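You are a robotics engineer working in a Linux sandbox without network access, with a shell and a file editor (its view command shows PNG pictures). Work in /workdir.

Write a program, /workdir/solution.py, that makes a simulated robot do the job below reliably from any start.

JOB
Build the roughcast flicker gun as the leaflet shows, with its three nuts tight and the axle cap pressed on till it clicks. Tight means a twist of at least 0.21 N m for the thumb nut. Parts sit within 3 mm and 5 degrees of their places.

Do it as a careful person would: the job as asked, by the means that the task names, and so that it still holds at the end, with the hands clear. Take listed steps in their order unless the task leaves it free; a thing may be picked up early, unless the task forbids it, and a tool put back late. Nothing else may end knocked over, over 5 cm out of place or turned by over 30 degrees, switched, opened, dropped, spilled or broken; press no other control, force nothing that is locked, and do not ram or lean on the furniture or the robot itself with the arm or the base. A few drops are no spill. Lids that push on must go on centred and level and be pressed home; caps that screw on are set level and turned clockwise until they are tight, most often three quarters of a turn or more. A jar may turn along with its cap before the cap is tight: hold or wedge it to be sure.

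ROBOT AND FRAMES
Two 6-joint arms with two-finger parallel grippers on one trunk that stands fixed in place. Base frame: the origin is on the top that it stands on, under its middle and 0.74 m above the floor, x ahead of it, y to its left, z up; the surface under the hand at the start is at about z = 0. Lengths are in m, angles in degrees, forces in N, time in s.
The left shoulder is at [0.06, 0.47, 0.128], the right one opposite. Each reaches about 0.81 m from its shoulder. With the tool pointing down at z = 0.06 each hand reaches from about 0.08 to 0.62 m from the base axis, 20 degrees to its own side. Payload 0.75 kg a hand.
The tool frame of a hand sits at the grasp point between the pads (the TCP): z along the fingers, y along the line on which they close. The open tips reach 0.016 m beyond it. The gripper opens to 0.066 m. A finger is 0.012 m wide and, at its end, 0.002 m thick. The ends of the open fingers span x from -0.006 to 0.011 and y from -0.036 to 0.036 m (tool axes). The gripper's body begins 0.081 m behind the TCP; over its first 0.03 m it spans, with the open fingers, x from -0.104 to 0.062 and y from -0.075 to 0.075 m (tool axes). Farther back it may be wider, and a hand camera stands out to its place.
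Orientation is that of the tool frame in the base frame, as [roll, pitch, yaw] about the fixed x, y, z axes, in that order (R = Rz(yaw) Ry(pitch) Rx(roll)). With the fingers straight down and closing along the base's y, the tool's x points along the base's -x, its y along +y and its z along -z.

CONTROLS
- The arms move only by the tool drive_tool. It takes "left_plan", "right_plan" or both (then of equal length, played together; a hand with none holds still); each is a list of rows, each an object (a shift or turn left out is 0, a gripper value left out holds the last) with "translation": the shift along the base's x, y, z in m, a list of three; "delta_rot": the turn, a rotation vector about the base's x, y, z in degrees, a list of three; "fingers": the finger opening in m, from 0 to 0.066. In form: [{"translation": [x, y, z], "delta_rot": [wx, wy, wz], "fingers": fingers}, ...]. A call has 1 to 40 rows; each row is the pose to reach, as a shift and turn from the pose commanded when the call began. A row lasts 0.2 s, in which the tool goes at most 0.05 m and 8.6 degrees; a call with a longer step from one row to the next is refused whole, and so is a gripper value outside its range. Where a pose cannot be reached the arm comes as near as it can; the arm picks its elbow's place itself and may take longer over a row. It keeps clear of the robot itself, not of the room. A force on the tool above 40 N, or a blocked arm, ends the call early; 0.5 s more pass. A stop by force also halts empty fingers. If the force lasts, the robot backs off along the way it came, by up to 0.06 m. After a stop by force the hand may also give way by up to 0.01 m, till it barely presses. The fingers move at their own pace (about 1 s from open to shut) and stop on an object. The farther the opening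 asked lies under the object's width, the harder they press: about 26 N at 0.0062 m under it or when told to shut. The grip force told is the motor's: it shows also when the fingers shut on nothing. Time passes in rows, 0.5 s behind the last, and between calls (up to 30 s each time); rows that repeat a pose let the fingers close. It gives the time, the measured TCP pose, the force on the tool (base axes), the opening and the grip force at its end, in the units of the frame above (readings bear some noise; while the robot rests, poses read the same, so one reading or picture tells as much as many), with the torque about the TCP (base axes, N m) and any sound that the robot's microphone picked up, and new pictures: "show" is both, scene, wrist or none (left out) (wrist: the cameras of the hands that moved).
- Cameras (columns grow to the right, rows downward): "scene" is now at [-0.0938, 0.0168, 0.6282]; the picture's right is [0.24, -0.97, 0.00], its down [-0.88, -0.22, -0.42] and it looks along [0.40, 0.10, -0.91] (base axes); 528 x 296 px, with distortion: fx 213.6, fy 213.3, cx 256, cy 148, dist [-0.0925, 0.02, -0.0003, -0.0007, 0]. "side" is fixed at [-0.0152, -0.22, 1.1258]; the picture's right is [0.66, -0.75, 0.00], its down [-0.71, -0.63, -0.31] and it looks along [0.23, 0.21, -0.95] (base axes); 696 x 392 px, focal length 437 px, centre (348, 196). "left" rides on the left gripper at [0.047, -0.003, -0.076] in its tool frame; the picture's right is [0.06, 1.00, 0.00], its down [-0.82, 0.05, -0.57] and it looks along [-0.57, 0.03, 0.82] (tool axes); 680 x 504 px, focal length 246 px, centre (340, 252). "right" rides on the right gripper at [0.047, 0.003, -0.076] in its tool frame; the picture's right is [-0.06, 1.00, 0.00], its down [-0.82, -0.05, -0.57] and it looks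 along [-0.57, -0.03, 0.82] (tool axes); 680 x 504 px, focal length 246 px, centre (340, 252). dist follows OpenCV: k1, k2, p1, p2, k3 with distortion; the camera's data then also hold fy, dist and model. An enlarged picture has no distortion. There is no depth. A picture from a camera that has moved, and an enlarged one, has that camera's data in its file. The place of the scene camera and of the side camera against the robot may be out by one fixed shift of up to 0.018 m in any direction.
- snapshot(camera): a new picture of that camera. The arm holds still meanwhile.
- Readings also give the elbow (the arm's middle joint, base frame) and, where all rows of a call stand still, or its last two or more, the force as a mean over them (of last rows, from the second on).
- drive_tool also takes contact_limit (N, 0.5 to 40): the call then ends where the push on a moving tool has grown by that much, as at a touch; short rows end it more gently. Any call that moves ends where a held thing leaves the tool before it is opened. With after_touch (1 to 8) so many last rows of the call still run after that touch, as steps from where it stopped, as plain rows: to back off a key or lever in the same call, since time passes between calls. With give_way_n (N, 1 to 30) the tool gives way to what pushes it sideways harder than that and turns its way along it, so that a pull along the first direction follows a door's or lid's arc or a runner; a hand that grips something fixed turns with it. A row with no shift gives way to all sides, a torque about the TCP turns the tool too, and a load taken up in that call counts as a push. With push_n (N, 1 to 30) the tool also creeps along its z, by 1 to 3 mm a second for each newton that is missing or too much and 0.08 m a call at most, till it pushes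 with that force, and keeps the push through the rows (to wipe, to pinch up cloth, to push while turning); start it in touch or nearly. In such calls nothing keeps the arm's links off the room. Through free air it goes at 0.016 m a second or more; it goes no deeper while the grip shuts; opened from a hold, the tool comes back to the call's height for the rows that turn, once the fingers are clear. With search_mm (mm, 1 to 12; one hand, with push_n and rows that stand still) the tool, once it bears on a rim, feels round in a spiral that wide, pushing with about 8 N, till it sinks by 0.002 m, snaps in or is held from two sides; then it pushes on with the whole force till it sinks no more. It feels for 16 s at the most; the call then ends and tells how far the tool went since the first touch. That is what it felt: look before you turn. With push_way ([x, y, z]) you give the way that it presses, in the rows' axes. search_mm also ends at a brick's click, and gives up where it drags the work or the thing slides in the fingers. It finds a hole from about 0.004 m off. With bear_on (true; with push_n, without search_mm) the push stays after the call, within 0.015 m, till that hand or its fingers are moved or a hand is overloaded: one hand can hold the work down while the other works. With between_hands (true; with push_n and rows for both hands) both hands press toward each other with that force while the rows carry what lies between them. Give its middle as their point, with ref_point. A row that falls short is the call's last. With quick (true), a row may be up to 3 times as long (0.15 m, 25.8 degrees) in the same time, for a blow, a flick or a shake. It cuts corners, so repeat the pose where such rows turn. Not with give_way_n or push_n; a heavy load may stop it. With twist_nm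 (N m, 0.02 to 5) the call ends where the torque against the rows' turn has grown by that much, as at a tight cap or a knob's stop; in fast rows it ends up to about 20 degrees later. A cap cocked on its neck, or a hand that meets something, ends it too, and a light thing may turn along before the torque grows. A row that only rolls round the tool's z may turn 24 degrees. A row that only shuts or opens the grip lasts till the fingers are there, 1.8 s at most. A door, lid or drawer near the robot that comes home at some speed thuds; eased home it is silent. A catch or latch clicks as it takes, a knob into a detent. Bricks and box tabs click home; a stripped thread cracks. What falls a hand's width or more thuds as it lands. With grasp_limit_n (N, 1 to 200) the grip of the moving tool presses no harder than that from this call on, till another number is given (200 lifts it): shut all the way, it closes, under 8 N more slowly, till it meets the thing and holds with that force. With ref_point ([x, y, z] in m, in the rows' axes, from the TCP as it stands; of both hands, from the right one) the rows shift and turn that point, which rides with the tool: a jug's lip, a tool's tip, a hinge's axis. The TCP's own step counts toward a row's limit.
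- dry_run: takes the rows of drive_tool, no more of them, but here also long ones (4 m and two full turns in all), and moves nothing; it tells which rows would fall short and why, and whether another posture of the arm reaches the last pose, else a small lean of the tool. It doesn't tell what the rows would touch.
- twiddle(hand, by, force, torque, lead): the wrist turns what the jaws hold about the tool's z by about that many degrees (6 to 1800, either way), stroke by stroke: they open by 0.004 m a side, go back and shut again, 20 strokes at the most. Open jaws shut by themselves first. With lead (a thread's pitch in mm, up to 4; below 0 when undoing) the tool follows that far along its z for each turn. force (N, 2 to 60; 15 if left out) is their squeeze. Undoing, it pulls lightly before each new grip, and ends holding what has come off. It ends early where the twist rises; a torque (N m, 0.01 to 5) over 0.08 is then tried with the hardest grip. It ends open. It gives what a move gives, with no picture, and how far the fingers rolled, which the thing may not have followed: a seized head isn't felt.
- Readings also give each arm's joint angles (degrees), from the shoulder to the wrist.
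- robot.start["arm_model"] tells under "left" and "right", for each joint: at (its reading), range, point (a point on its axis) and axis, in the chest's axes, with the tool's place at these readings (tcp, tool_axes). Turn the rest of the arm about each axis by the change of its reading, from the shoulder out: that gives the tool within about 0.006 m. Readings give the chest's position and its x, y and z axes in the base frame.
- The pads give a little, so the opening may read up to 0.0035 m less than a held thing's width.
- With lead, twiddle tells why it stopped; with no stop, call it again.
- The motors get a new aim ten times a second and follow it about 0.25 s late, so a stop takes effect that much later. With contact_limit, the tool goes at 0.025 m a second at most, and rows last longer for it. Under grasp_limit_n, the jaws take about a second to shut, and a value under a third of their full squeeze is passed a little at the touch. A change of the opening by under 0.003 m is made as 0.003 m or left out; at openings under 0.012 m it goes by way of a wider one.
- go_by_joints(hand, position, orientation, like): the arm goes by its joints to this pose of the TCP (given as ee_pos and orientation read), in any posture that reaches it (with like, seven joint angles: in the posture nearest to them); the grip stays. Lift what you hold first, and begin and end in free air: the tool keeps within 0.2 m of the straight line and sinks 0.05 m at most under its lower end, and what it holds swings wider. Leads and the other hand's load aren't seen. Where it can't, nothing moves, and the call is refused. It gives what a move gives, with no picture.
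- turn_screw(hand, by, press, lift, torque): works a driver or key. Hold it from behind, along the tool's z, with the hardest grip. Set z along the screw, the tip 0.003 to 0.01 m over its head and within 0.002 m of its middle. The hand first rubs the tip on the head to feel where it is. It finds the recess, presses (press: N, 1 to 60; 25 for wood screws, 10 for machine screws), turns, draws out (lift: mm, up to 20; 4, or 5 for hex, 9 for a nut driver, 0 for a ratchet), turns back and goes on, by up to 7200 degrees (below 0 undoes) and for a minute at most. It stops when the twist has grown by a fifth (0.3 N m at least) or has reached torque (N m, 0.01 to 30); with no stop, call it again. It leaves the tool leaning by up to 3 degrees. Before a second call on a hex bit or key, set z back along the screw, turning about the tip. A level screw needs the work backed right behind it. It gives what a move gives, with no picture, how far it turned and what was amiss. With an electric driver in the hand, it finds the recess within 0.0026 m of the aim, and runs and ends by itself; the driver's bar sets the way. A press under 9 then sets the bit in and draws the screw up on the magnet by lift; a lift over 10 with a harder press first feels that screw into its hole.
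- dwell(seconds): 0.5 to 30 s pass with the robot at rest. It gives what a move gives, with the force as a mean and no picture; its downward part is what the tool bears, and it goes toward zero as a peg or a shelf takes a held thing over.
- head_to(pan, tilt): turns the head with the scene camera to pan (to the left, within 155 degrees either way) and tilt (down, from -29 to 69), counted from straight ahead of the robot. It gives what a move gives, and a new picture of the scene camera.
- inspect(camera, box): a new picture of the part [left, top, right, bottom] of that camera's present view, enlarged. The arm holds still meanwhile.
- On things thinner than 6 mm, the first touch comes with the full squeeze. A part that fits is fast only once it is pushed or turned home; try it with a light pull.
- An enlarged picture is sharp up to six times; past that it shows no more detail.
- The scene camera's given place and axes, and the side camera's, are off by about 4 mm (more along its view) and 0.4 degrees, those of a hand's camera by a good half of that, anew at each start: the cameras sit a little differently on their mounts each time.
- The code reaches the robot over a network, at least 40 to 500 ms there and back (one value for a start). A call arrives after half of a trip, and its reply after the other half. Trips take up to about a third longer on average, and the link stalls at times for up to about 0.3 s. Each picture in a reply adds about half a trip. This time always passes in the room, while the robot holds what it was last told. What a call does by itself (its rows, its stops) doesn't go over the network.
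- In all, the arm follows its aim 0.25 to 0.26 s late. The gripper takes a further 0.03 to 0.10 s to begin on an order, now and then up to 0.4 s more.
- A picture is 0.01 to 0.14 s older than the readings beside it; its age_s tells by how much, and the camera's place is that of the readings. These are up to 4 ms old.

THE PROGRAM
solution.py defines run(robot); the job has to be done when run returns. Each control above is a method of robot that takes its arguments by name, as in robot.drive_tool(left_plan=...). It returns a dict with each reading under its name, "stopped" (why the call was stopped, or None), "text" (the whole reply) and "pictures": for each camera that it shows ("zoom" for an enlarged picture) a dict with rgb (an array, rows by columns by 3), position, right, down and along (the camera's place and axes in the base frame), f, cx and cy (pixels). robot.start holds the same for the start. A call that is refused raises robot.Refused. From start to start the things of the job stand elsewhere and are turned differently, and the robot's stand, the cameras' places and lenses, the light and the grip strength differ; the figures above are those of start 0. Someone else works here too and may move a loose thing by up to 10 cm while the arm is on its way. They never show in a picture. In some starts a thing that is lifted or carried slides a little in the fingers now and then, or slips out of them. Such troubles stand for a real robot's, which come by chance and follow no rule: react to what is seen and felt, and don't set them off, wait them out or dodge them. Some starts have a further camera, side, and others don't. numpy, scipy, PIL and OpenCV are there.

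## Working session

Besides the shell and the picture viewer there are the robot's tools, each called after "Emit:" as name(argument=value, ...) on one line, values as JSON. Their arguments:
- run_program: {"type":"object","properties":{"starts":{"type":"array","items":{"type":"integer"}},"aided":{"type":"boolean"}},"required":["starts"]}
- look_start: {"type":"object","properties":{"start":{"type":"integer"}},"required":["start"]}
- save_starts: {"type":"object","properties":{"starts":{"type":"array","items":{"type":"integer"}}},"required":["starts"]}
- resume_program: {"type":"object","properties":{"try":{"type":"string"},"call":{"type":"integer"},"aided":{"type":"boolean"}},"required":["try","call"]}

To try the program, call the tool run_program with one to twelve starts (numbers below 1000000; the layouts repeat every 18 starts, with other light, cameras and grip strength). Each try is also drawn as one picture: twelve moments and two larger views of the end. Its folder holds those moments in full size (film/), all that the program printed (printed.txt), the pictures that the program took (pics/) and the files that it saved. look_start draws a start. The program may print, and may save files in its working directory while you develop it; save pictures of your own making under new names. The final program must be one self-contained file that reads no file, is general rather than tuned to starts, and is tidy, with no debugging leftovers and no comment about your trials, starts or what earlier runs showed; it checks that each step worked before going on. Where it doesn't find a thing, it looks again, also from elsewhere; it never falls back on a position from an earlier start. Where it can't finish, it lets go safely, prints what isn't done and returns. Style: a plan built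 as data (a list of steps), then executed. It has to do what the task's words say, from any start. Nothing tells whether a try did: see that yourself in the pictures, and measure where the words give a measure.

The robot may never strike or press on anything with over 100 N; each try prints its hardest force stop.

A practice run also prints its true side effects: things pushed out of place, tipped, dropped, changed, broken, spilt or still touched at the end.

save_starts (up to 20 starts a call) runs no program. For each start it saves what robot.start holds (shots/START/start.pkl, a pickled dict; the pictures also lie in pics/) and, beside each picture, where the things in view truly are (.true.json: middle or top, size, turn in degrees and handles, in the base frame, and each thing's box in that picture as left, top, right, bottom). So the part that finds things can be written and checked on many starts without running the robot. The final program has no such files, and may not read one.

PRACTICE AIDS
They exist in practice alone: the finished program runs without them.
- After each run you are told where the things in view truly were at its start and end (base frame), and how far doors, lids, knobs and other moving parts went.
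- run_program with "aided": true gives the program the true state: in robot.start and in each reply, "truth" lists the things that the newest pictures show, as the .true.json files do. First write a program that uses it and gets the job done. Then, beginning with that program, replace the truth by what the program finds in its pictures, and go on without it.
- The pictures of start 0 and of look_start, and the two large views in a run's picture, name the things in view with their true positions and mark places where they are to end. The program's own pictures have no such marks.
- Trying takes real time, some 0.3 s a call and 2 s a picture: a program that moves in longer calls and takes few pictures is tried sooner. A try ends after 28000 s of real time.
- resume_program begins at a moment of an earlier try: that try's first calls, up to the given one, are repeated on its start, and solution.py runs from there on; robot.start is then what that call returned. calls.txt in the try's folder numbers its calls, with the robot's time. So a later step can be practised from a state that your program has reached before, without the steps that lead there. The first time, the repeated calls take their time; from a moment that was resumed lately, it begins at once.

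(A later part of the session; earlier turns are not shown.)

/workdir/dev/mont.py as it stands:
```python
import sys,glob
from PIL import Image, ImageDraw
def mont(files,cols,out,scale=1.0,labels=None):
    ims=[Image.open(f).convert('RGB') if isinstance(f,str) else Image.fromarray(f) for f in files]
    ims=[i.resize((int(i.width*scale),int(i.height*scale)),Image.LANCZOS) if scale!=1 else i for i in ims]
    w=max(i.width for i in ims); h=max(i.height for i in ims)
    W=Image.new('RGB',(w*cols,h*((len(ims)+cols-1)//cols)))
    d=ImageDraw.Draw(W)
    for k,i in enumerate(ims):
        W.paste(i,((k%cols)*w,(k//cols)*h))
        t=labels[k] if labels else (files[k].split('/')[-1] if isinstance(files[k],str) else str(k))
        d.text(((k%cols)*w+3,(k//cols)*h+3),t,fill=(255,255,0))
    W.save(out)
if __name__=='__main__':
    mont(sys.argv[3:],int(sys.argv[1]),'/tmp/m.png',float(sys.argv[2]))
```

View /tmp/m.png

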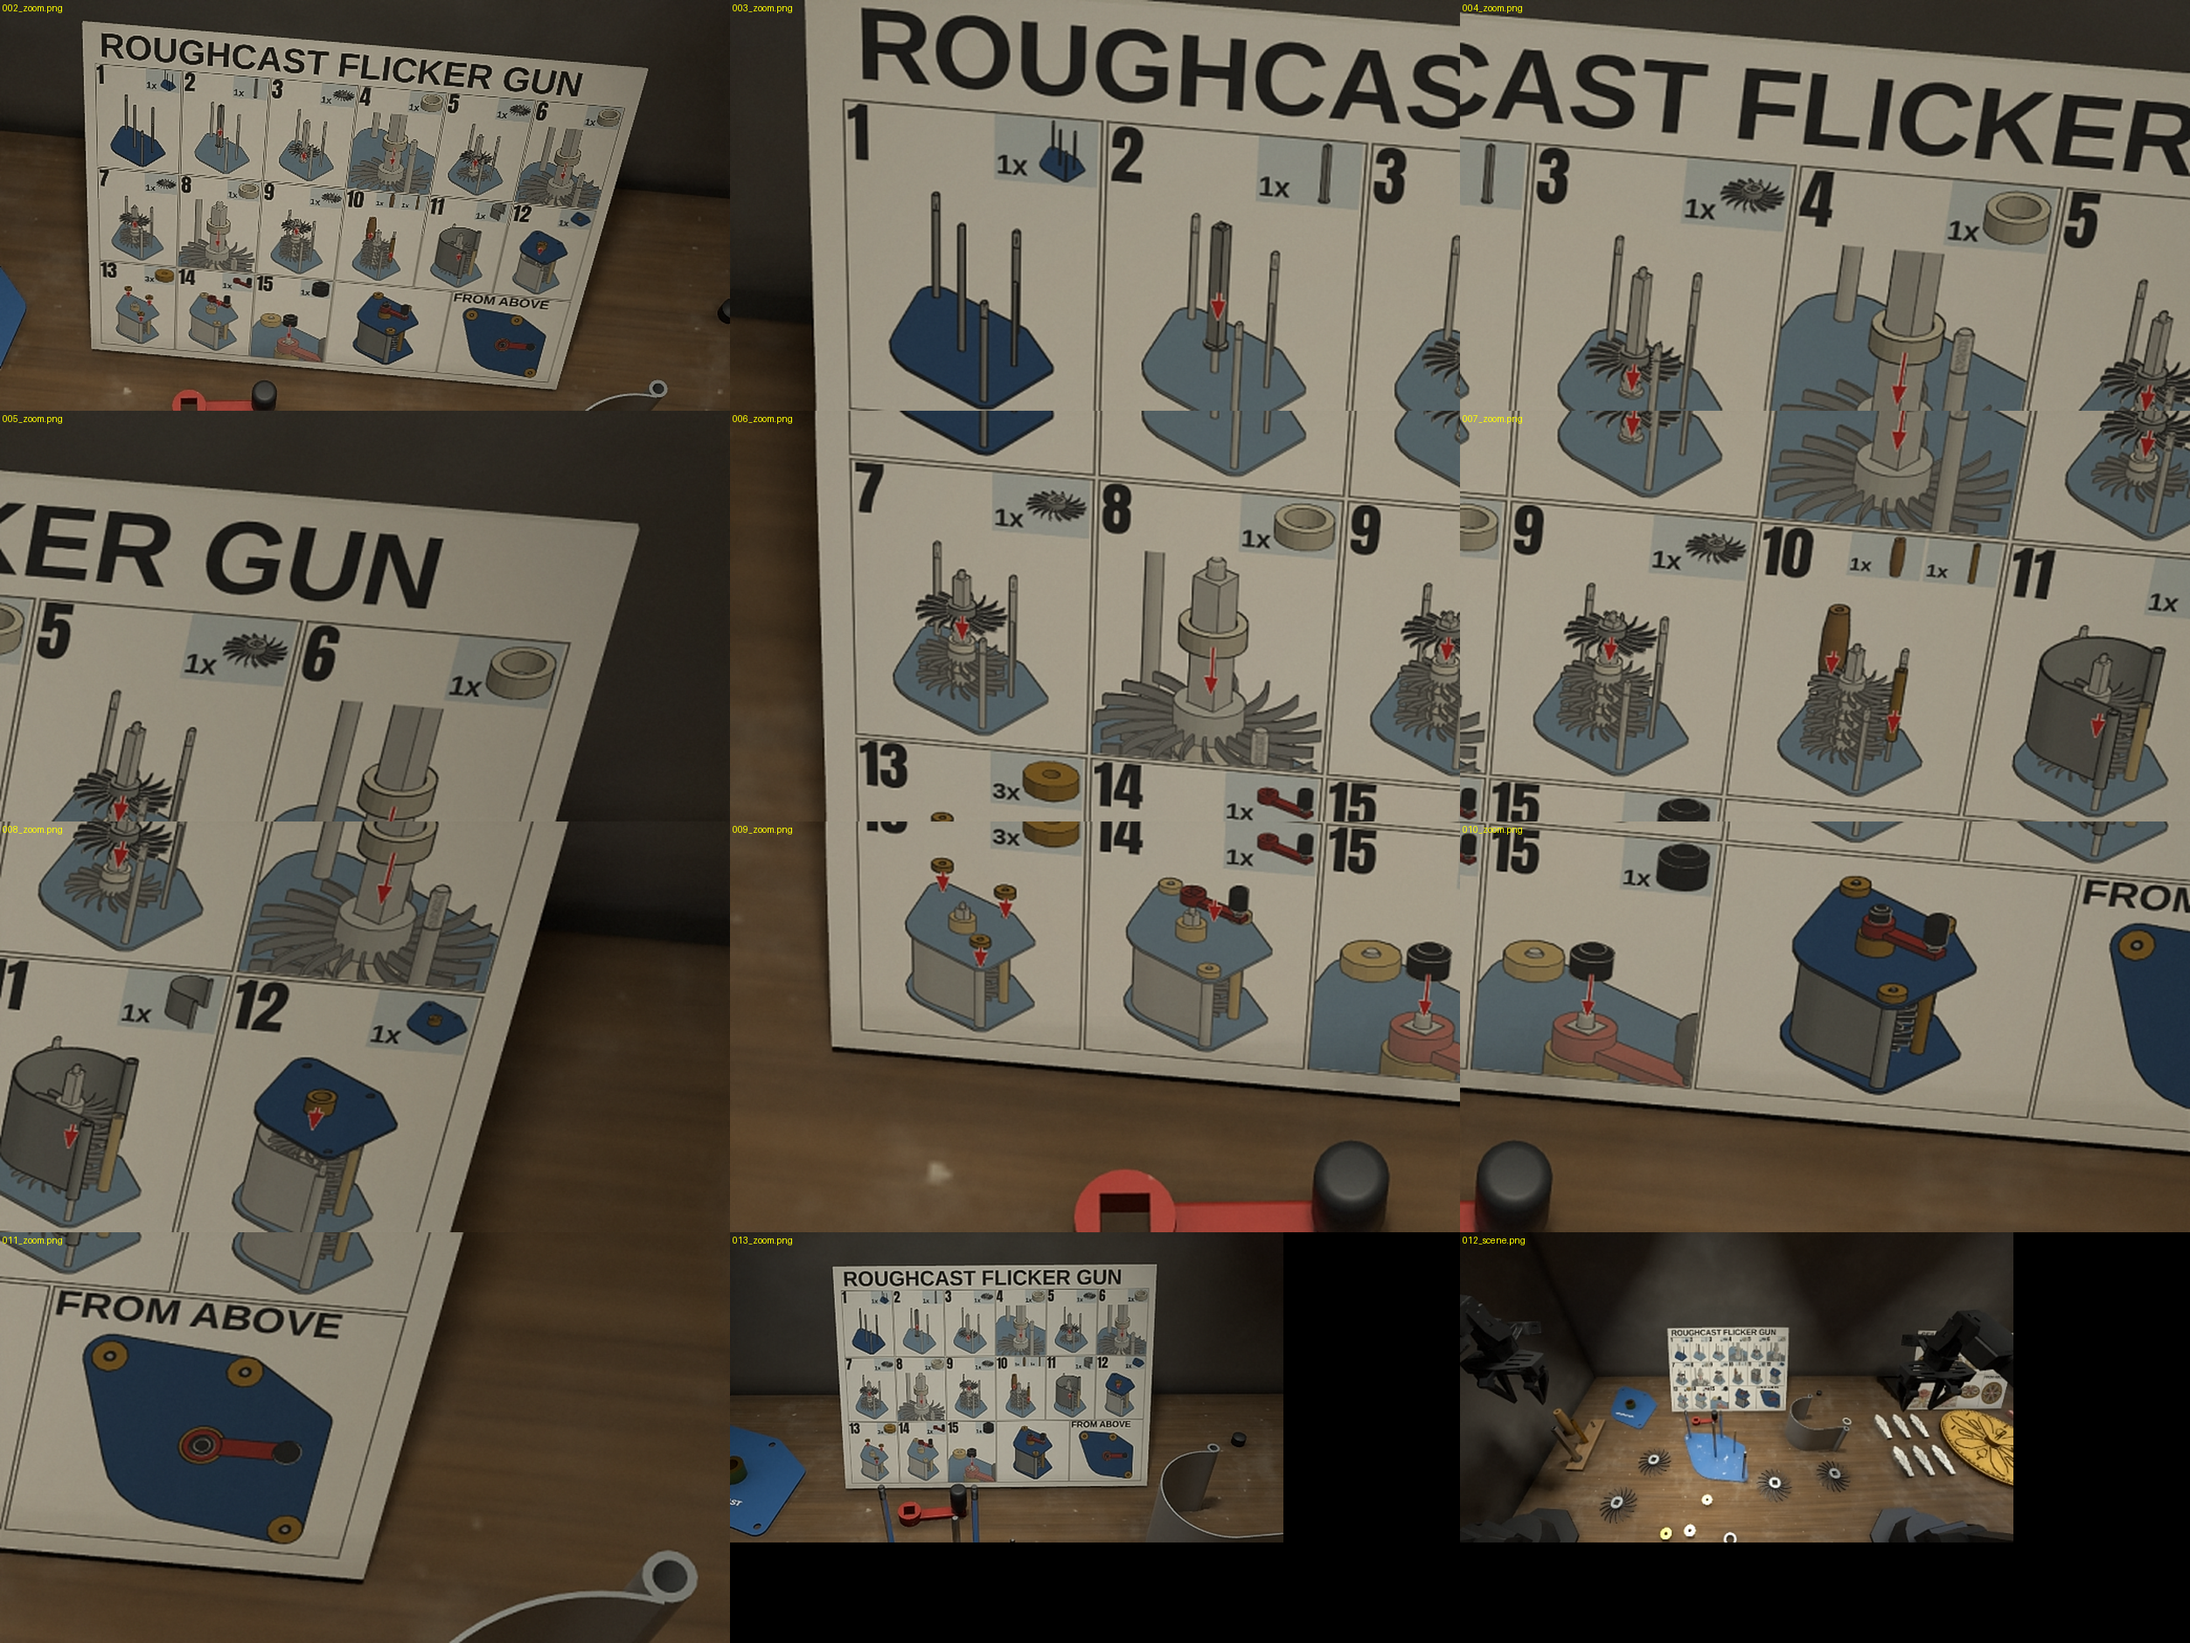

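```bash
mkdir -p /workdir/src; cd /workdir; cat > src/a_geometry.py <<'EOF'
"""Builds the roughcast flicker gun. Lengths are in mm and angles in degrees; poses are 4x4 matrices."""
import itertools
from collections import namedtuple

import cv2
import numpy as np
from numpy.linalg import inv, norm
from scipy.optimize import least_squares
from scipy.spatial import ConvexHull, cKDTree
from scipy.spatial.transform import Rotation

cv2.setNumThreads(1)


class Trouble(Exception):
    """A step did not come out as it should."""


# ---------------------------------------------------------------- geometry

def shift(x=0.0, y=0.0, z=0.0):
    T = np.eye(4)
    T[:3, 3] = x, y, z
    return T


def turn(axis, angle):
    i, j = {'x': (1, 2), 'y': (2, 0), 'z': (0, 1)}[axis]
    T = np.eye(4)
    T[i, i] = T[j, j] = np.cos(np.radians(angle))
    T[j, i] = np.sin(np.radians(angle))
    T[i, j] = -T[j, i]
    return T


def twist(v):
    """The pose for a shift v[:3] and a rotation vector v[3:]."""
    T = shift(*v[:3])
    T[:3, :3] = cv2.Rodrigues(np.radians(np.array(v[3:], float)))[0]
    return T


def untwist(T):
    return np.r_[T[:3, 3], Rotation.from_matrix(T[:3, :3]).as_rotvec(degrees=True)]


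def apply(T, points):
    return np.asarray(points, float) @ T[:3, :3].T + T[:3, 3]


def upright(x, y, z=0.0, yaw=0.0):
    return shift(x, y, z) @ turn('z', yaw)


def yaw_of(T):
    return np.degrees(np.arctan2(T[1, 0] - T[0, 1], T[0, 0] + T[1, 1]))


def tilt_of(T):
    return np.degrees(np.arccos(np.clip(T[2, 2], -1, 1)))


def wrap(angle, period=360):
    return (angle + period / 2) % period - period / 2


def unit(v):
    return v / np.maximum(norm(v, axis=-1, keepdims=True), 1e-9)


def polar(radius, angle):
    a = np.radians(angle)
    return np.stack([radius * np.cos(a), radius * np.sin(a)], -1)


def level(points, z):
    points = np.asarray(points, float)
    return np.c_[points, np.full(len(points), z)]


def circle(radius, z, at=(0, 0), n=32):
    return level(polar(radius, np.arange(n) * 360 / n) + at, z)


def square(width, z):
    ring = circle(1, 0)[:, :2]
    return level(ring / abs(ring).max(1, keepdims=True) * width / 2, z)


def lathe(profile, at=(0, 0), n=32):
    return [circle(r, z, at, n) for r, z in profile]


def tube(outer, inner, z0, z1, at=(0, 0), n=32):
    return lathe([(inner, z0), (outer, z0), (outer, z1), (inner, z1)], at, n)


def slab(outline, z0, z1):
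    middle = np.tile(np.mean(outline, 0), (len(outline), 1))
    return [level(middle, z0), level(outline, z0), level(outline, z1), level(middle, z1)]


def box(x0, x1, y0, y1, z0, z1):
    return slab([(x0, y0), (x1, y0), (x1, y1), (x0, y1)], z0, z1)


def strip(path, thickness, z0, z1):
    """An upright wall along a path."""
    path = np.asarray(path, float)
    side = unit(np.gradient(path, axis=0))[:, ::-1] * (thickness / 2, -thickness / 2)
    middle, outline = np.r_[path, path[::-1]], np.r_[path + side, (path - side)[::-1]]
    return [level(middle, z0), level(outline, z0), level(outline, z1), level(middle, z1)]


class Shape:
    """A body made of lofts (closed rows of rings). Only the first `drawn` lofts give edges to look for."""

    def __init__(self, lofts, drawn=None):
        quads, ends, sides = [], [], []
        for k, rings in enumerate(lofts):
            a = np.array(rings, float)
            b, d = np.roll(a, -1, 1), np.roll(a, -1, 0)
            q = np.stack([a, b, np.roll(b, -1, 0), d], 2)
            n = unit(np.cross(q[:, :, 2] - q[:, :, 0], q[:, :, 3] - q[:, :, 1]))
            quads.append(q.reshape(-1, 4, 3))
            if drawn is None or k < drawn:
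                for axis, other in ((0, b), (1, d)):
                    ends.append(np.stack([a, other], 2).reshape(-1, 2, 3))
                    sides.append(np.stack([n, np.roll(n, 1, axis)], 2).reshape(-1, 2, 3))
        quads, ends, sides = map(np.concatenate, (quads, ends, sides))
        area = np.cross(quads[:, 2] - quads[:, 0], quads[:, 3] - quads[:, 1])
        real = norm(area, axis=1) > 1e-6
        self.quads, self.normals = quads[real], unit(area[real])
        bend = (sides[:, 0] * sides[:, 1]).sum(1)
        real = (norm(ends[:, 1] - ends[:, 0], axis=1) > 1e-3) & (norm(sides, axis=2).min(1) > 0.5) & (bend < 0.99999)
        self.ends, self.sides, self.sharp = ends[real], sides[real], bend[real] < 0.8
        corners = self.quads.reshape(-1, 3)
        self.low, self.high = corners.min(0), corners.max(0)
        self.middle = (self.low + self.high) / 2
        self.radius = norm(corners - self.middle, axis=1).max()
        self.hull = corners[ConvexHull(corners).vertices]
        self._skin = None

    def skin(self, gap=3.0):
        """Points spread over the surface, and a tree of them."""
        if self._skin is None:
            points = []
            for a, b, c, d in self.quads:
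                u = np.linspace(0, 1, 2 + int(max(norm(b - a), norm(c - d)) / gap * 1.5))[:, None, None]
                v = np.linspace(0, 1, 2 + int(max(norm(d - a), norm(c - b)) / gap * 1.5))[None, :, None]
                points.append(((a + (b - a) * u) * (1 - v) + (d + (c - d) * u) * v).reshape(-1, 3))
            points = np.concatenate(points)
            points = points[np.unique(np.round(points / gap), axis=0, return_index=True)[1]]
            self._skin = points, cKDTree(points)
        return self._skin

    def hides(self, eye, points, slack=0.6):
        """Which points lie behind the body, seen from the eye (both in the body's frame)."""
        rays = points - eye
        reach = norm(rays, axis=1)
        rays = rays / reach[:, None]
        along = rays @ (self.middle - eye)
        near = (norm(self.middle - eye) ** 2 - along ** 2 < self.radius ** 2) & (along - self.radius < reach)
        hidden = np.zeros(len(points), bool)
        if near.any():
            q = self.quads - eye
            depth = (q[:, 0] * self.normals).sum(1)
            front = depth < 0
            q, d = q[front], rays[near].astype(np.float32)
            hit = (d * (reach[near, None] - slack).astype(np.float32)) @ (self.normals[front] / depth[front, None]).T.astype(np.float32) > 1
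            for k in range(4):
                hit &= d @ unit(np.cross(q[:, k], q[:, (k + 1) % 4])).T.astype(np.float32) <= 0
            hidden[near] = hit.any(1)
        return hidden

    def contour(self, eye, spacing):
        """Points and directions along the edges and outlines that face the eye (in the body's frame)."""
        facing = ((eye - self.ends[:, :1]) * self.sides).sum(2) > 0
        ends = self.ends[(facing.any(1) & self.sharp) | (facing[:, 0] != facing[:, 1])]
        span = ends[:, 1] - ends[:, 0]
        seen = norm(np.cross(span, unit(ends.mean(1) - eye)), axis=1) + 1e-9
        total = np.cumsum(seen)
        s = np.arange(spacing / 2, total[-1], spacing)
        k = np.searchsorted(total, s)
        points = ends[k, 1] - span[k] * ((total[k] - s) / seen[k])[:, None]
        keep = ~self.hides(eye, points)
        return points[keep], unit(span[k][keep])
EOF
cat > dev/look.py <<'EOF'
# dev helpers: load sources, start-2 views, overlays
import sys,glob,pickle,time
sys.path.insert(0,'/workdir/dev')
for f in sorted(glob.glob('/workdir/src/*.py')): exec(compile(open(f).read(),f,'exec'))
from mont import mont
np.set_printoptions(precision=2,suppress=True,linewidth=200)
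def gam(im,g=0.7): return (255*(im/255.)**g).astype(np.uint8)
def overlay(view,things,covers=(),g=0.7,crop=False,gap=5,out=None):
    im=gam(view.rgb,g).copy(); allp=[]
    k=1
    for sh,T in things:
        P,D=view.contour(sh,T,list(covers)+[t for t in things if t[1] is not T],gap)
        if len(P): allp.append(view.project(apply(T,P)))
    if crop and allp:
        a=np.concatenate(allp); x0,y0=np.maximum(a.min(0)-25,0).astype(int); x1,y1=(a.max(0)+25).astype(int)
        im=im[y0:y1,x0:x1]; k=min(680/im.shape[1],504/im.shape[0]); im=cv2.resize(im,None,fx=k,fy=k,interpolation=cv2.INTER_CUBIC)
        allp=[(p-(x0,y0)+.5)*k-.5 for p in allp]
    cols=[(0,255,0),(255,0,255),(0,255,255),(255,255,0),(255,60,60)]
    for i,p in enumerate(allp):
        for u in p: cv2.circle(im,(int(u[0]*16),int(u[1]*16)),13,cols[i%5],-1,cv2.LINE_AA,4)
    return im
def old_views():
    V=pickle.load(open('/workdir/dev/views2.pkl','rb')); o={}
    for k,v in V.items():
        T=np.eye(4); T[:3,:3]=v['R']; T[:3,3]=v['t']*1000
        o[k]=View(v['rgb'],T,v['f'],v['cx'],v['cy']); o[k].src=v
    return o
def rect(v,T,half,res,grid=10,g=0.6):
    n=int(2*half/res); a=(np.arange(n)+.5)*res-half
    P=apply(T,np.stack(list(np.meshgrid(a,-a))+[np.zeros((n,n))],-1))
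    uv=v.project(P).astype(np.float32)
    im=gam(cv2.remap(v.rgb,uv[...,0],uv[...,1],cv2.INTER_CUBIC),g)
    if grid:
        gg=im.copy()
        for s in np.arange(-int(half/grid),int(half/grid)+1):
            i=int((s*grid+half)/res); col=(255,0,0) if s==0 else (0,255,0)
            cv2.line(gg,(i,0),(i,n),col); cv2.line(gg,(0,i),(n,i),col)
        im=cv2.addWeighted(im,0.7,gg,0.3,0)
    return im
EOF
cat > src/c_vision.py <<'EOF'
# ---------------------------------------------------------------- vision

Fit = namedtuple('Fit', 'pose score seen spread')


def sample(image, uv, mode=cv2.INTER_LINEAR):
    flat = uv.reshape(-1, uv.shape[-2], 2).astype(np.float32)
    return cv2.remap(image, flat, None, mode).reshape(uv.shape[:-1] + image.shape[2:])


class View:
    """A pinhole picture and the pose of its camera (x right, y down, z along)."""

    def __init__(self, rgb, pose, f, cx, cy):
        self.rgb, self.pose, self.f, self.cx, self.cy = rgb, pose, f, cx, cy
        self.size = np.array(rgb.shape[1::-1])
        self.cache = {}

    def moved(self, T):
        view = View(self.rgb, T @ self.pose, self.f, self.cx, self.cy)
        view.cache = self.cache
        return view

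    def project(self, points):
        c = (points - self.pose[:3, 3]) @ self.pose[:3, :3]
        return c[..., :2] / np.maximum(c[..., 2:], 1e-3) * self.f + (self.cx - 0.5, self.cy - 0.5)

    def rays(self, uv):
        """Directions through pixels, in the camera's frame."""
        return np.c_[(uv - (self.cx - 0.5, self.cy - 0.5)) / self.f, np.ones(len(uv))]

    def shows(self, points, border=3):
        uv = self.project(points)
        return ((uv > border) & (uv < self.size - 1 - border)).all(-1)

    def grain(self, point):
        """Millimetres a pixel at a point."""
        return max(apply(inv(self.pose), point)[2], 30) / self.f

    def gradients(self, step=1):
        """Doubled-angle colour gradients and the energy to set them against, at 1/step of the size."""
        if ('gradients', step) not in self.cache:
            image = self.rgb.astype(np.float32)
            if step > 1:
                image = cv2.resize(image, None, fx=1 / step, fy=1 / step, interpolation=cv2.INTER_AREA)
            image = cv2.GaussianBlur(image, (0, 0), 0.8)
            gx, gy = cv2.Scharr(image, -1, 1, 0, scale=1 / 32), cv2.Scharr(image, -1, 0, 1, scale=1 / 32)
            add = np.ones((1, 3), np.float32)
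            xx, yy, xy = (cv2.transform(a, add) for a in (gx * gx, gy * gy, gx * gy))
            energy, light = xx + yy, cv2.transform(image, add / 3)
            noise = np.median(energy[::4, ::4][light[::4, ::4] > 0])
            floor = 2 * noise + (0.03 * light) ** 2 + 0.5
            self.cache['gradients', step] = cv2.merge([xx - yy, 2 * xy, floor, energy])
        return self.cache['gradients', step]

    def directions(self, step):
        """Edge directions regardless of contrast, spread over about `step` pixels."""
        if ('directions', step) not in self.cache:
            base = max(step // 2, 1)
            g = self.gradients(base)
            field = g[..., :2] / (g[..., 2] + cv2.GaussianBlur(g[..., 3], (0, 0), 1.5))[..., None]
            self.cache['directions', step] = cv2.GaussianBlur(field, (0, 0), 0.6 * step / base), base
        return self.cache['directions', step]

    def contour(self, shape, T, covers, gap):
        """The edge points of a shape that this view shows, about `gap` pixels apart, in the shape's frame."""
        eye = self.pose[:3, 3]
        points, ways = shape.contour(apply(inv(T), eye), gap * self.grain(apply(T, shape.middle)))
        world = apply(T, points)
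        keep = self.shows(world)
        for other, place in covers:
            back = inv(place)
            keep[keep] = ~other.hides(apply(back, eye), apply(back, world[keep]))
        return points[keep], ways[keep]

    def normals(self, T, points, ways):
        uv = self.project(apply(T, points))
        return uv, unit(self.project(apply(T, points + 0.05 * ways)) - uv)[:, ::-1] * (1, -1)

    def peaks(self, uv, normals, span):
        """Offsets and weights of the edges that cross each point's normal."""
        offsets = np.arange(-span - 1, span + 2)
        g = sample(self.gradients(), uv[:, None] + offsets[:, None] * normals[:, None], cv2.INTER_CUBIC)
        along = np.sqrt(np.maximum((g[..., :2] * doubled(normals)[:, None]).sum(2), 0))
        a, b, c = along[:, :-2], along[:, 1:-1], along[:, 2:]
        peak = (b > a) & (b >= c)
        place = offsets[1:-1] + np.where(peak, 0.5 * (a - c) / np.minimum(a - 2 * b + c, -1e-6), 0)
        against = abs(g[:, 1:-1, 3]) + abs(g[:, 1:-1, 2]) + 0.05 * along.max(1, keepdims=True) ** 2 + 1e-6
        return place, peak * np.minimum(b * b / against, 1) ** 2


def doubled(normals):
    return np.c_[normals[:, 0] ** 2 - normals[:, 1] ** 2, 2 * normals[:, 0] * normals[:, 1]]


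def fit(shape, guess, sigma, views, covers=(), pivot=None, count=260):
    """Fits a shape's pose to the edges in the views.

    sigma is the doubt in the guess: shifts along and turns about the shape's axes, at the pivot.
    The score is the share of the expected edges that were found, and `seen` the share in sight.
    """
    sigma = np.asarray(sigma, float)
    at = shift(*(shape.middle if pivot is None else pivot))
    start, back = guess @ at, inv(at)

    def pose(x):
        return start @ twist(x * sigma) @ back

    def edges(x, count):
        found, share, T = [], 0, pose(x)
        for view in views:
            grain = view.grain(apply(T, shape.middle))
            whole = len(shape.contour(apply(inv(T), view.pose[:3, 3]), shape.radius / 8)[0]) * shape.radius / 8 / grain
            gap = max(min(whole, 4000) / count, 1.5)
            points, ways = view.contour(shape, T, covers, gap)
            if len(points) >= 8:
                found.append((view, points, ways))
                share = max(share, len(points) * gap / whole)
        return found, share

    def linear(x, found):
        for view, points, ways in found:
            uv, normals = view.normals(pose(x), points, ways)
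            slopes = np.stack([view.project(apply(pose(x + d), points)) - uv for d in np.eye(6) * 0.01], 2) / 0.01
            yield view, uv, normals, slopes, (slopes * normals[:, :, None]).sum(1)

    def search(x, reach):
        """The best cells of a grid over the region x + reach * [-1, 1]^6, and the region of one cell."""
        rows = list(linear(x, found))
        across = np.concatenate([r[4] for r in rows]) @ reach
        _, size, axes = np.linalg.svd(across / np.sqrt(len(across)), full_matrices=False)
        step = 1
        while np.prod(2 * np.round(size / step) + 1) > 2500:
            step *= 2
        counts = np.round(size / step)
        cell = reach @ axes.T / np.maximum(size / step, 1)
        grid = np.stack(np.meshgrid(*[np.arange(-n, n + 1) for n in counts]), -1).reshape(-1, 6) @ cell.T
        score = 0
        for view, uv, normals, slopes, _ in rows:
            field, base = view.directions(min(step, 16))
            moved = (uv + 0.5 + (grid @ slopes.reshape(-1, 6).T).reshape(len(grid), -1, 2)) / base - 0.5
            score = score + sample(field, moved).reshape(len(grid), -1) @ doubled(normals).ravel()
        score = score / len(across) - 0.002 / np.sqrt(step) * ((x + grid) ** 2).sum(1)
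        return x + grid[score.argmax()], 1.5 * cell, step

    def refine(x, spans):
        for span in spans:
            rows = list(linear(x, found))
            place, weight = map(np.concatenate, zip(*[r[0].peaks(r[1], r[2], span) for r in rows]))
            across, index, d = np.concatenate([r[4] for r in rows]), np.arange(len(place)), np.zeros(6)
            trust = min(1, 60 / len(place))
            for width in np.geomspace(span / 2, max(span / 5, 0.7), 5):
                miss = place - (across @ d)[:, None]
                w = weight * np.exp(-0.5 * (miss / width) ** 2)
                k = w.argmax(1)
                w, miss = w[index, k], miss[index, k]
                info = across.T * (w * trust / width ** 2) @ across + np.eye(6)
                d += np.linalg.solve(info, across.T @ (w * trust / width ** 2 * miss) - x - d)
            x = x + d
        miss = place - (across @ d)[:, None]
        return x, (np.sqrt(weight) * np.exp(-0.5 * (miss / 1.2) ** 2)).max(1).mean(), info

    x, reach = np.zeros(6), 2.5 * np.eye(6)
    for _ in range(6):
        found, share = edges(x, count // 2)
        if not found:
            return Fit(guess, 0.0, 0.0, sigma)
        x, reach, step = search(x, reach)
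        if step <= 2:
            break
    found, share = edges(x, count)
    if not found:
        return Fit(guess, 0.0, 0.0, sigma)
    x, score, info = refine(x, (7, 4, 3))
    return Fit(pose(x), score, share, np.sqrt(np.diag(inv(info))) * sigma)
EOF
cat > /tmp/t1.py <<'EOF'
exec(open('/workdir/dev/look.py').read())
V=old_views()
for k,v in V.items(): print(k,v.pose[:3,3],v.pose[:3,2],round(v.f),end=' | ')
mont([rect(V[26],upright(318,218,8),56,0.112),rect(V[25],upright(318,218,18),20,0.04,5)],2,'/tmp/m.png')
EOF
python3 /tmp/t1.py
```

```text
o0 [  49.32   29.43 1169.49] [ 0.22  0.02 -0.98] 1128 | o1 [  49.32   29.43 1169.49] [ 0.22  0.02 -0.98] 1128 | o2 [  49.32   29.43 1169.49] [ 0.22  0.02 -0.98] 1128 | o3 [  49.32   29.43 1169.49] [ 0.22  0.02 -0.98] 1128 | o4 [  49.32   29.43 1169.49] [ 0.22  0.02 -0.98] 1128 | o5 [  49.32   29.43 1169.49] [ 0.22  0.02 -0.98] 1128 | o6 [  49.32   29.43 1169.49] [ 0.22  0.02 -0.98] 1128 | o7 [  49.32   29.43 1169.49] [ 0.22  0.02 -0.98] 1128 | o8 [  49.32   29.43 1169.49] [ 0.22  0.02 -0.98] 1128 | c13 [299.5  138.4  277.56] [ 0.37 -0.43 -0.82] 246 | c14 [368.74 106.82 278.33] [-0.45 -0.32 -0.84] 246 | c15 [341.47  54.52 269.89] [-0.46  0.38 -0.8 ] 246 | c17 [260.77  58.65 269.09] [ 0.5   0.36 -0.79] 246 | c18 [310.59  41.02 275.31] [-0.11  0.6  -0.79] 246 | c19 [330.32  25.75 291.19] [-0.01  0.15 -0.99] 246 | c20 [330.23  27.15 398.05] [-0.    0.14 -0.99] 246 | c21 [278.39  85.74 345.81] [ 0.02  0.15 -0.99] 246 | c22 [286.45 105.82 252.61] [ 0.51 -0.74 -0.44] 246 | c23 [266.95  70.66 265.19] [ 0.75 -0.36 -0.56] 246 | c24 [273.83 203.25 297.15] [ 0.09 -0.68 -0.73] 246 | c25 [145.91 143.9  287.87] [ 0.19 -0.54 -0.82] 246 | c26 [145.8  144.78 173.3 ] [ 0.18 -0.55 -0.82] 246 | c27 [205.24 112.17 143.55] [-0.53 -0.15 -0.83] 246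 | c28 [258.62 277.89 162.54] [-0.45 -0.32 -0.83] 246 | c30 [180.33 221.94 159.67] [ 0.49  0.37 -0.79] 246 | c31 [188.63 288.13 162.07] [ 0.37 -0.44 -0.82] 246 | c32 [191.09 285.38 289.12] [ 0.37 -0.43 -0.83] 246 | c34 [ 288.25 -113.92  290.47] [ 0.31  0.43 -0.85] 246 | c35 [356.61 -80.14 287.7 ] [-0.5   0.25 -0.83] 246 | c36 [325.62 -30.38 276.51] [-0.46 -0.45 -0.77] 246 | c38 [249.05 -38.96 277.06] [ 0.5  -0.36 -0.79] 246 | c39 [295.31 -19.59 283.71] [-0.1  -0.64 -0.76] 246 | c40 [315.59  -3.15 293.91] [-0.03 -0.19 -0.98] 246 | c41 [314.99  -5.38 401.67] [-0.02 -0.18 -0.98] 246 | c42 [264.05 -63.06 349.18] [-0.   -0.19 -0.98] 246 | c43 [278.64 -84.37 261.44] [ 0.44  0.76 -0.47] 246 | c44 [258.45 -51.94 274.86] [ 0.71  0.38 -0.59] 246 | c45 [ 266.56 -178.36  306.97] [-0.01  0.66 -0.75] 246 | c46 [ 139.76 -124.15  299.25] [ 0.13  0.52 -0.85] 246 | c47 [ 139.43 -123.09  182.46] [ 0.13  0.53 -0.84] 246 | c48 [194.55 -88.1  153.12] [-0.56  0.08 -0.82] 246 | c49 [ 245.66 -246.65  170.48] [-0.52  0.22 -0.82] 246 | c51 [ 166.92 -205.49  168.22] [ 0.51 -0.34 -0.79] 246 | c52 [ 181.03 -268.42  172.13] [ 0.28  0.46 -0.84] 246 | c53 [ 182.85 -265.11  296.68] [ 0.28  0.44 -0.85] 246 | s3 [  49.32   29.43 1169.49] [ 0.22  0.02 -0.98] 2256 | s4 [  49.32   29.43 1169.49] [ 0.22  0.02 -0.98] 2256 | s5 [  49.32   29.43 1169.49] [ 0.22  0.02 -0.98] 2256 | s6 [  49.32   29.43 1169.49] [ 0.22  0.02 -0.98] 2256 | s7 [  49.32   29.43 1169.49] [ 0.22  0.02 -0.98] 2256 | s8 [  49.32   29.43 1169.49] [ 0.22  0.02 -0.98] 2256 | s9 [  49.32   29.43 1169.49] [ 0.22  0.02 -0.98] 2256 | 5 [337.42  21.98 291.25] [-0.01  0.14 -0.99] 246 | 6 [337.42  21.98 291.25] [-0.01  0.14 -0.99] 1474 | 7 [337.42  21.88 291.25] [-0.01  0.14 -0.99] 1475 | 8 [337.42  21.88 291.35] [-0.01  0.14 -0.99] 1475 | 9 [337.42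  21.88 291.35] [-0.01  0.14 -0.99] 1474 | 10 [337.42  21.78 291.45] [-0.01  0.14 -0.99] 1475 | 11 [337.42  21.78 291.45] [-0.01  0.14 -0.99] 393 | 12 [337.42  21.78 291.45] [-0.01  0.14 -0.99] 983 | 13 [253.89 162.26 270.68] [ 0.35 -0.43 -0.83] 246 | 14 [253.89 162.26 270.68] [ 0.35 -0.43 -0.83] 393 | 15 [220.6  186.97 160.2 ] [ 0.67 -0.72 -0.19] 246 | 16 [220.4  187.26 160.61] [ 0.67 -0.72 -0.18] 1475 | 17 [220.4  187.26 160.61] [ 0.67 -0.72 -0.18] 1475 | 18 [220.4  187.26 160.61] [ 0.67 -0.72 -0.18] 1474 | 19 [220.4  187.26 160.61] [ 0.67 -0.72 -0.18] 1474 | 20 [220.3  187.36 160.61] [ 0.67 -0.72 -0.18] 1474 | 21 [220.3  187.36 160.51] [ 0.67 -0.72 -0.18] 393 | 22 [220.3  187.37 160.51] [ 0.67 -0.72 -0.18] 1229 | 24 [317.41 198.19 184.43] [-0.05  0.23 -0.97] 246 | 25 [317.41 198.19 184.43] [-0.05  0.23 -0.97] 1475 | 26 [317.41 198.19 184.53] [-0.05  0.23 -0.97] 737 | 28 [188.8  305.05 175.82] [ 0.4  -0.43 -0.81] 246 | 29 [193.7  308.75  87.4 ] [ 0.75 -0.53 -0.4 ] 246 | 30 [193.7  308.75  87.4 ] [ 0.75 -0.53 -0.4 ] 1475 | 31 [193.69 308.75  87.3 ] [ 0.75 -0.53 -0.4 ] 737 | 32 [142.93 213.45 162.55] [ 0.23 -0.53 -0.81] 246 | 33 [142.94 213.45 162.65] [ 0.23 -0.53 -0.81] 1475 | 34 [112.07 217.31  91.74] [ 0.19 -0.85 -0.49] 246 | 35 [112.07 217.31  91.74] [ 0.19 -0.85 -0.49] 1475 | 36 [112.07 217.31  91.64] [ 0.19 -0.85 -0.49] 1474 | 38 [281.05 424.71 290.59] [ 0.58 -0.06 -0.81] 246 | 39 [281.15 424.71 290.59] [ 0.58 -0.06 -0.81] 1475 | 40 [281.15 424.71 290.69] [ 0.58 -0.06 -0.81] 1475 | 41 [281.15 424.71 290.69] [ 0.58 -0.06 -0.81] 1229 | 42 [281.15 424.71 290.69] [ 0.58 -0.06 -0.81] 1474 | 43 [281.25 424.71 290.79] [ 0.58 -0.06 -0.81] 614 | 44 [411.77 366.22 278.84] [ 0.57 -0.1  -0.82] 246 | 45 [411.77 366.22 278.84] [ 0.57 -0.1  -0.82] 614 | 46 [411.77 366.22 278.94]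 [ 0.57 -0.1  -0.82] 1474 | 47 [411.77 366.22 278.94] [ 0.57 -0.1  -0.81] 1475 | 48 [411.77 366.22 278.94] [ 0.57 -0.1  -0.81] 1229 | 49 [330.77 261.53 248.14] [ 0.4   0.75 -0.52] 246 | 50 [330.77 261.63 248.14] [ 0.4   0.75 -0.52] 492 | 51 [330.77 261.63 248.14] [ 0.4   0.75 -0.52] 737 | 52 [330.67 261.63 248.15] [ 0.4   0.75 -0.52] 860 | 53 [330.67 261.63 248.05] [ 0.4   0.75 -0.52] 1474 | 55 [ 427.71 -277.44  297.69] [-0.11 -0.11 -0.99] 246 | 56 [ 427.71 -277.34  297.69] [-0.11 -0.11 -0.99] 369 | 57 [ 427.71 -277.34  297.69] [-0.11 -0.11 -0.99] 1475 | 58 [ 427.7  -277.34  297.59] [-0.11 -0.11 -0.99] 1475 | 59 [ 427.7  -277.34  297.59] [-0.11 -0.11 -0.99] 1475 | 60 [ 427.7  -277.34  297.59] [-0.11 -0.11 -0.99] 1475 | 61 [ 497.55 -388.47  219.12] [ 0.52  0.04 -0.85] 246 | 62 [ 497.55 -388.47  219.12] [ 0.52  0.04 -0.85] 1475 | 63 [ 497.55 -388.47  219.12] [ 0.52  0.04 -0.85] 1475 | 65 [ 189.13 -232.93  320.87] [0.18 0.98 0.  ] 246 | 66 [ 191.8  -234.45  318.72] [0.18 0.98 0.01] 492 | 69 [ 191.59 -234.66  318.32] [0.18 0.98 0.01] 492 | 72 [ 191.2  -234.67  318.22] [0.18 0.98 0.01] 492 | 76 [ 190.81 -234.87  317.93] [0.18 0.98 0.01] 492 | 
```

View /tmp/m.png

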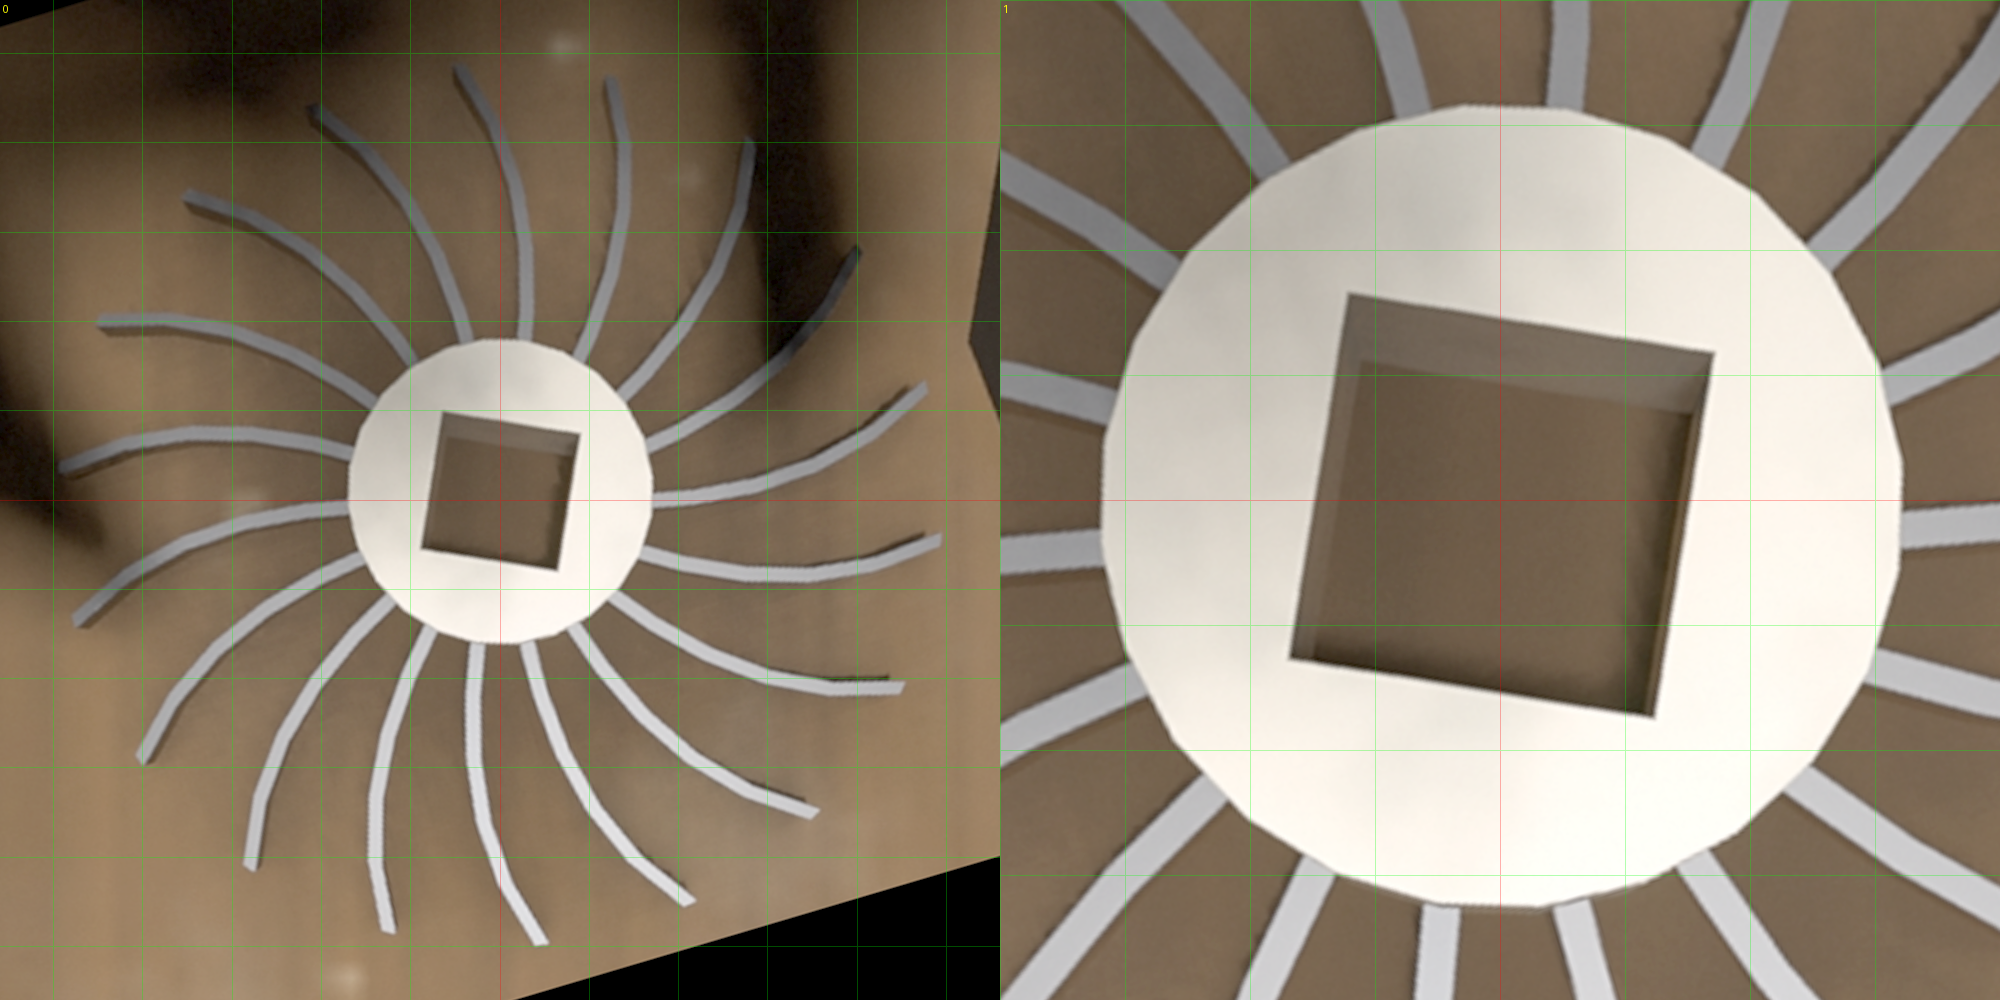

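```bash
cd /workdir; cat > /tmp/t1.py <<'EOF'
exec(open('/workdir/dev/look.py').read())
V=old_views()
mont([rect(V[11],upright(339,29,3,-88),110,0.22),rect(V[45],upright(558,365,3,-105)@shift(5.5,-4),110,0.22),rect(V[56],upright(423,-281,113,-84),100,0.2),rect(V[12],upright(481,72,8,-83),55,0.11)],2,'/tmp/m.png')
EOF
python3 /tmp/t1.py
```

```text
(no output)
```

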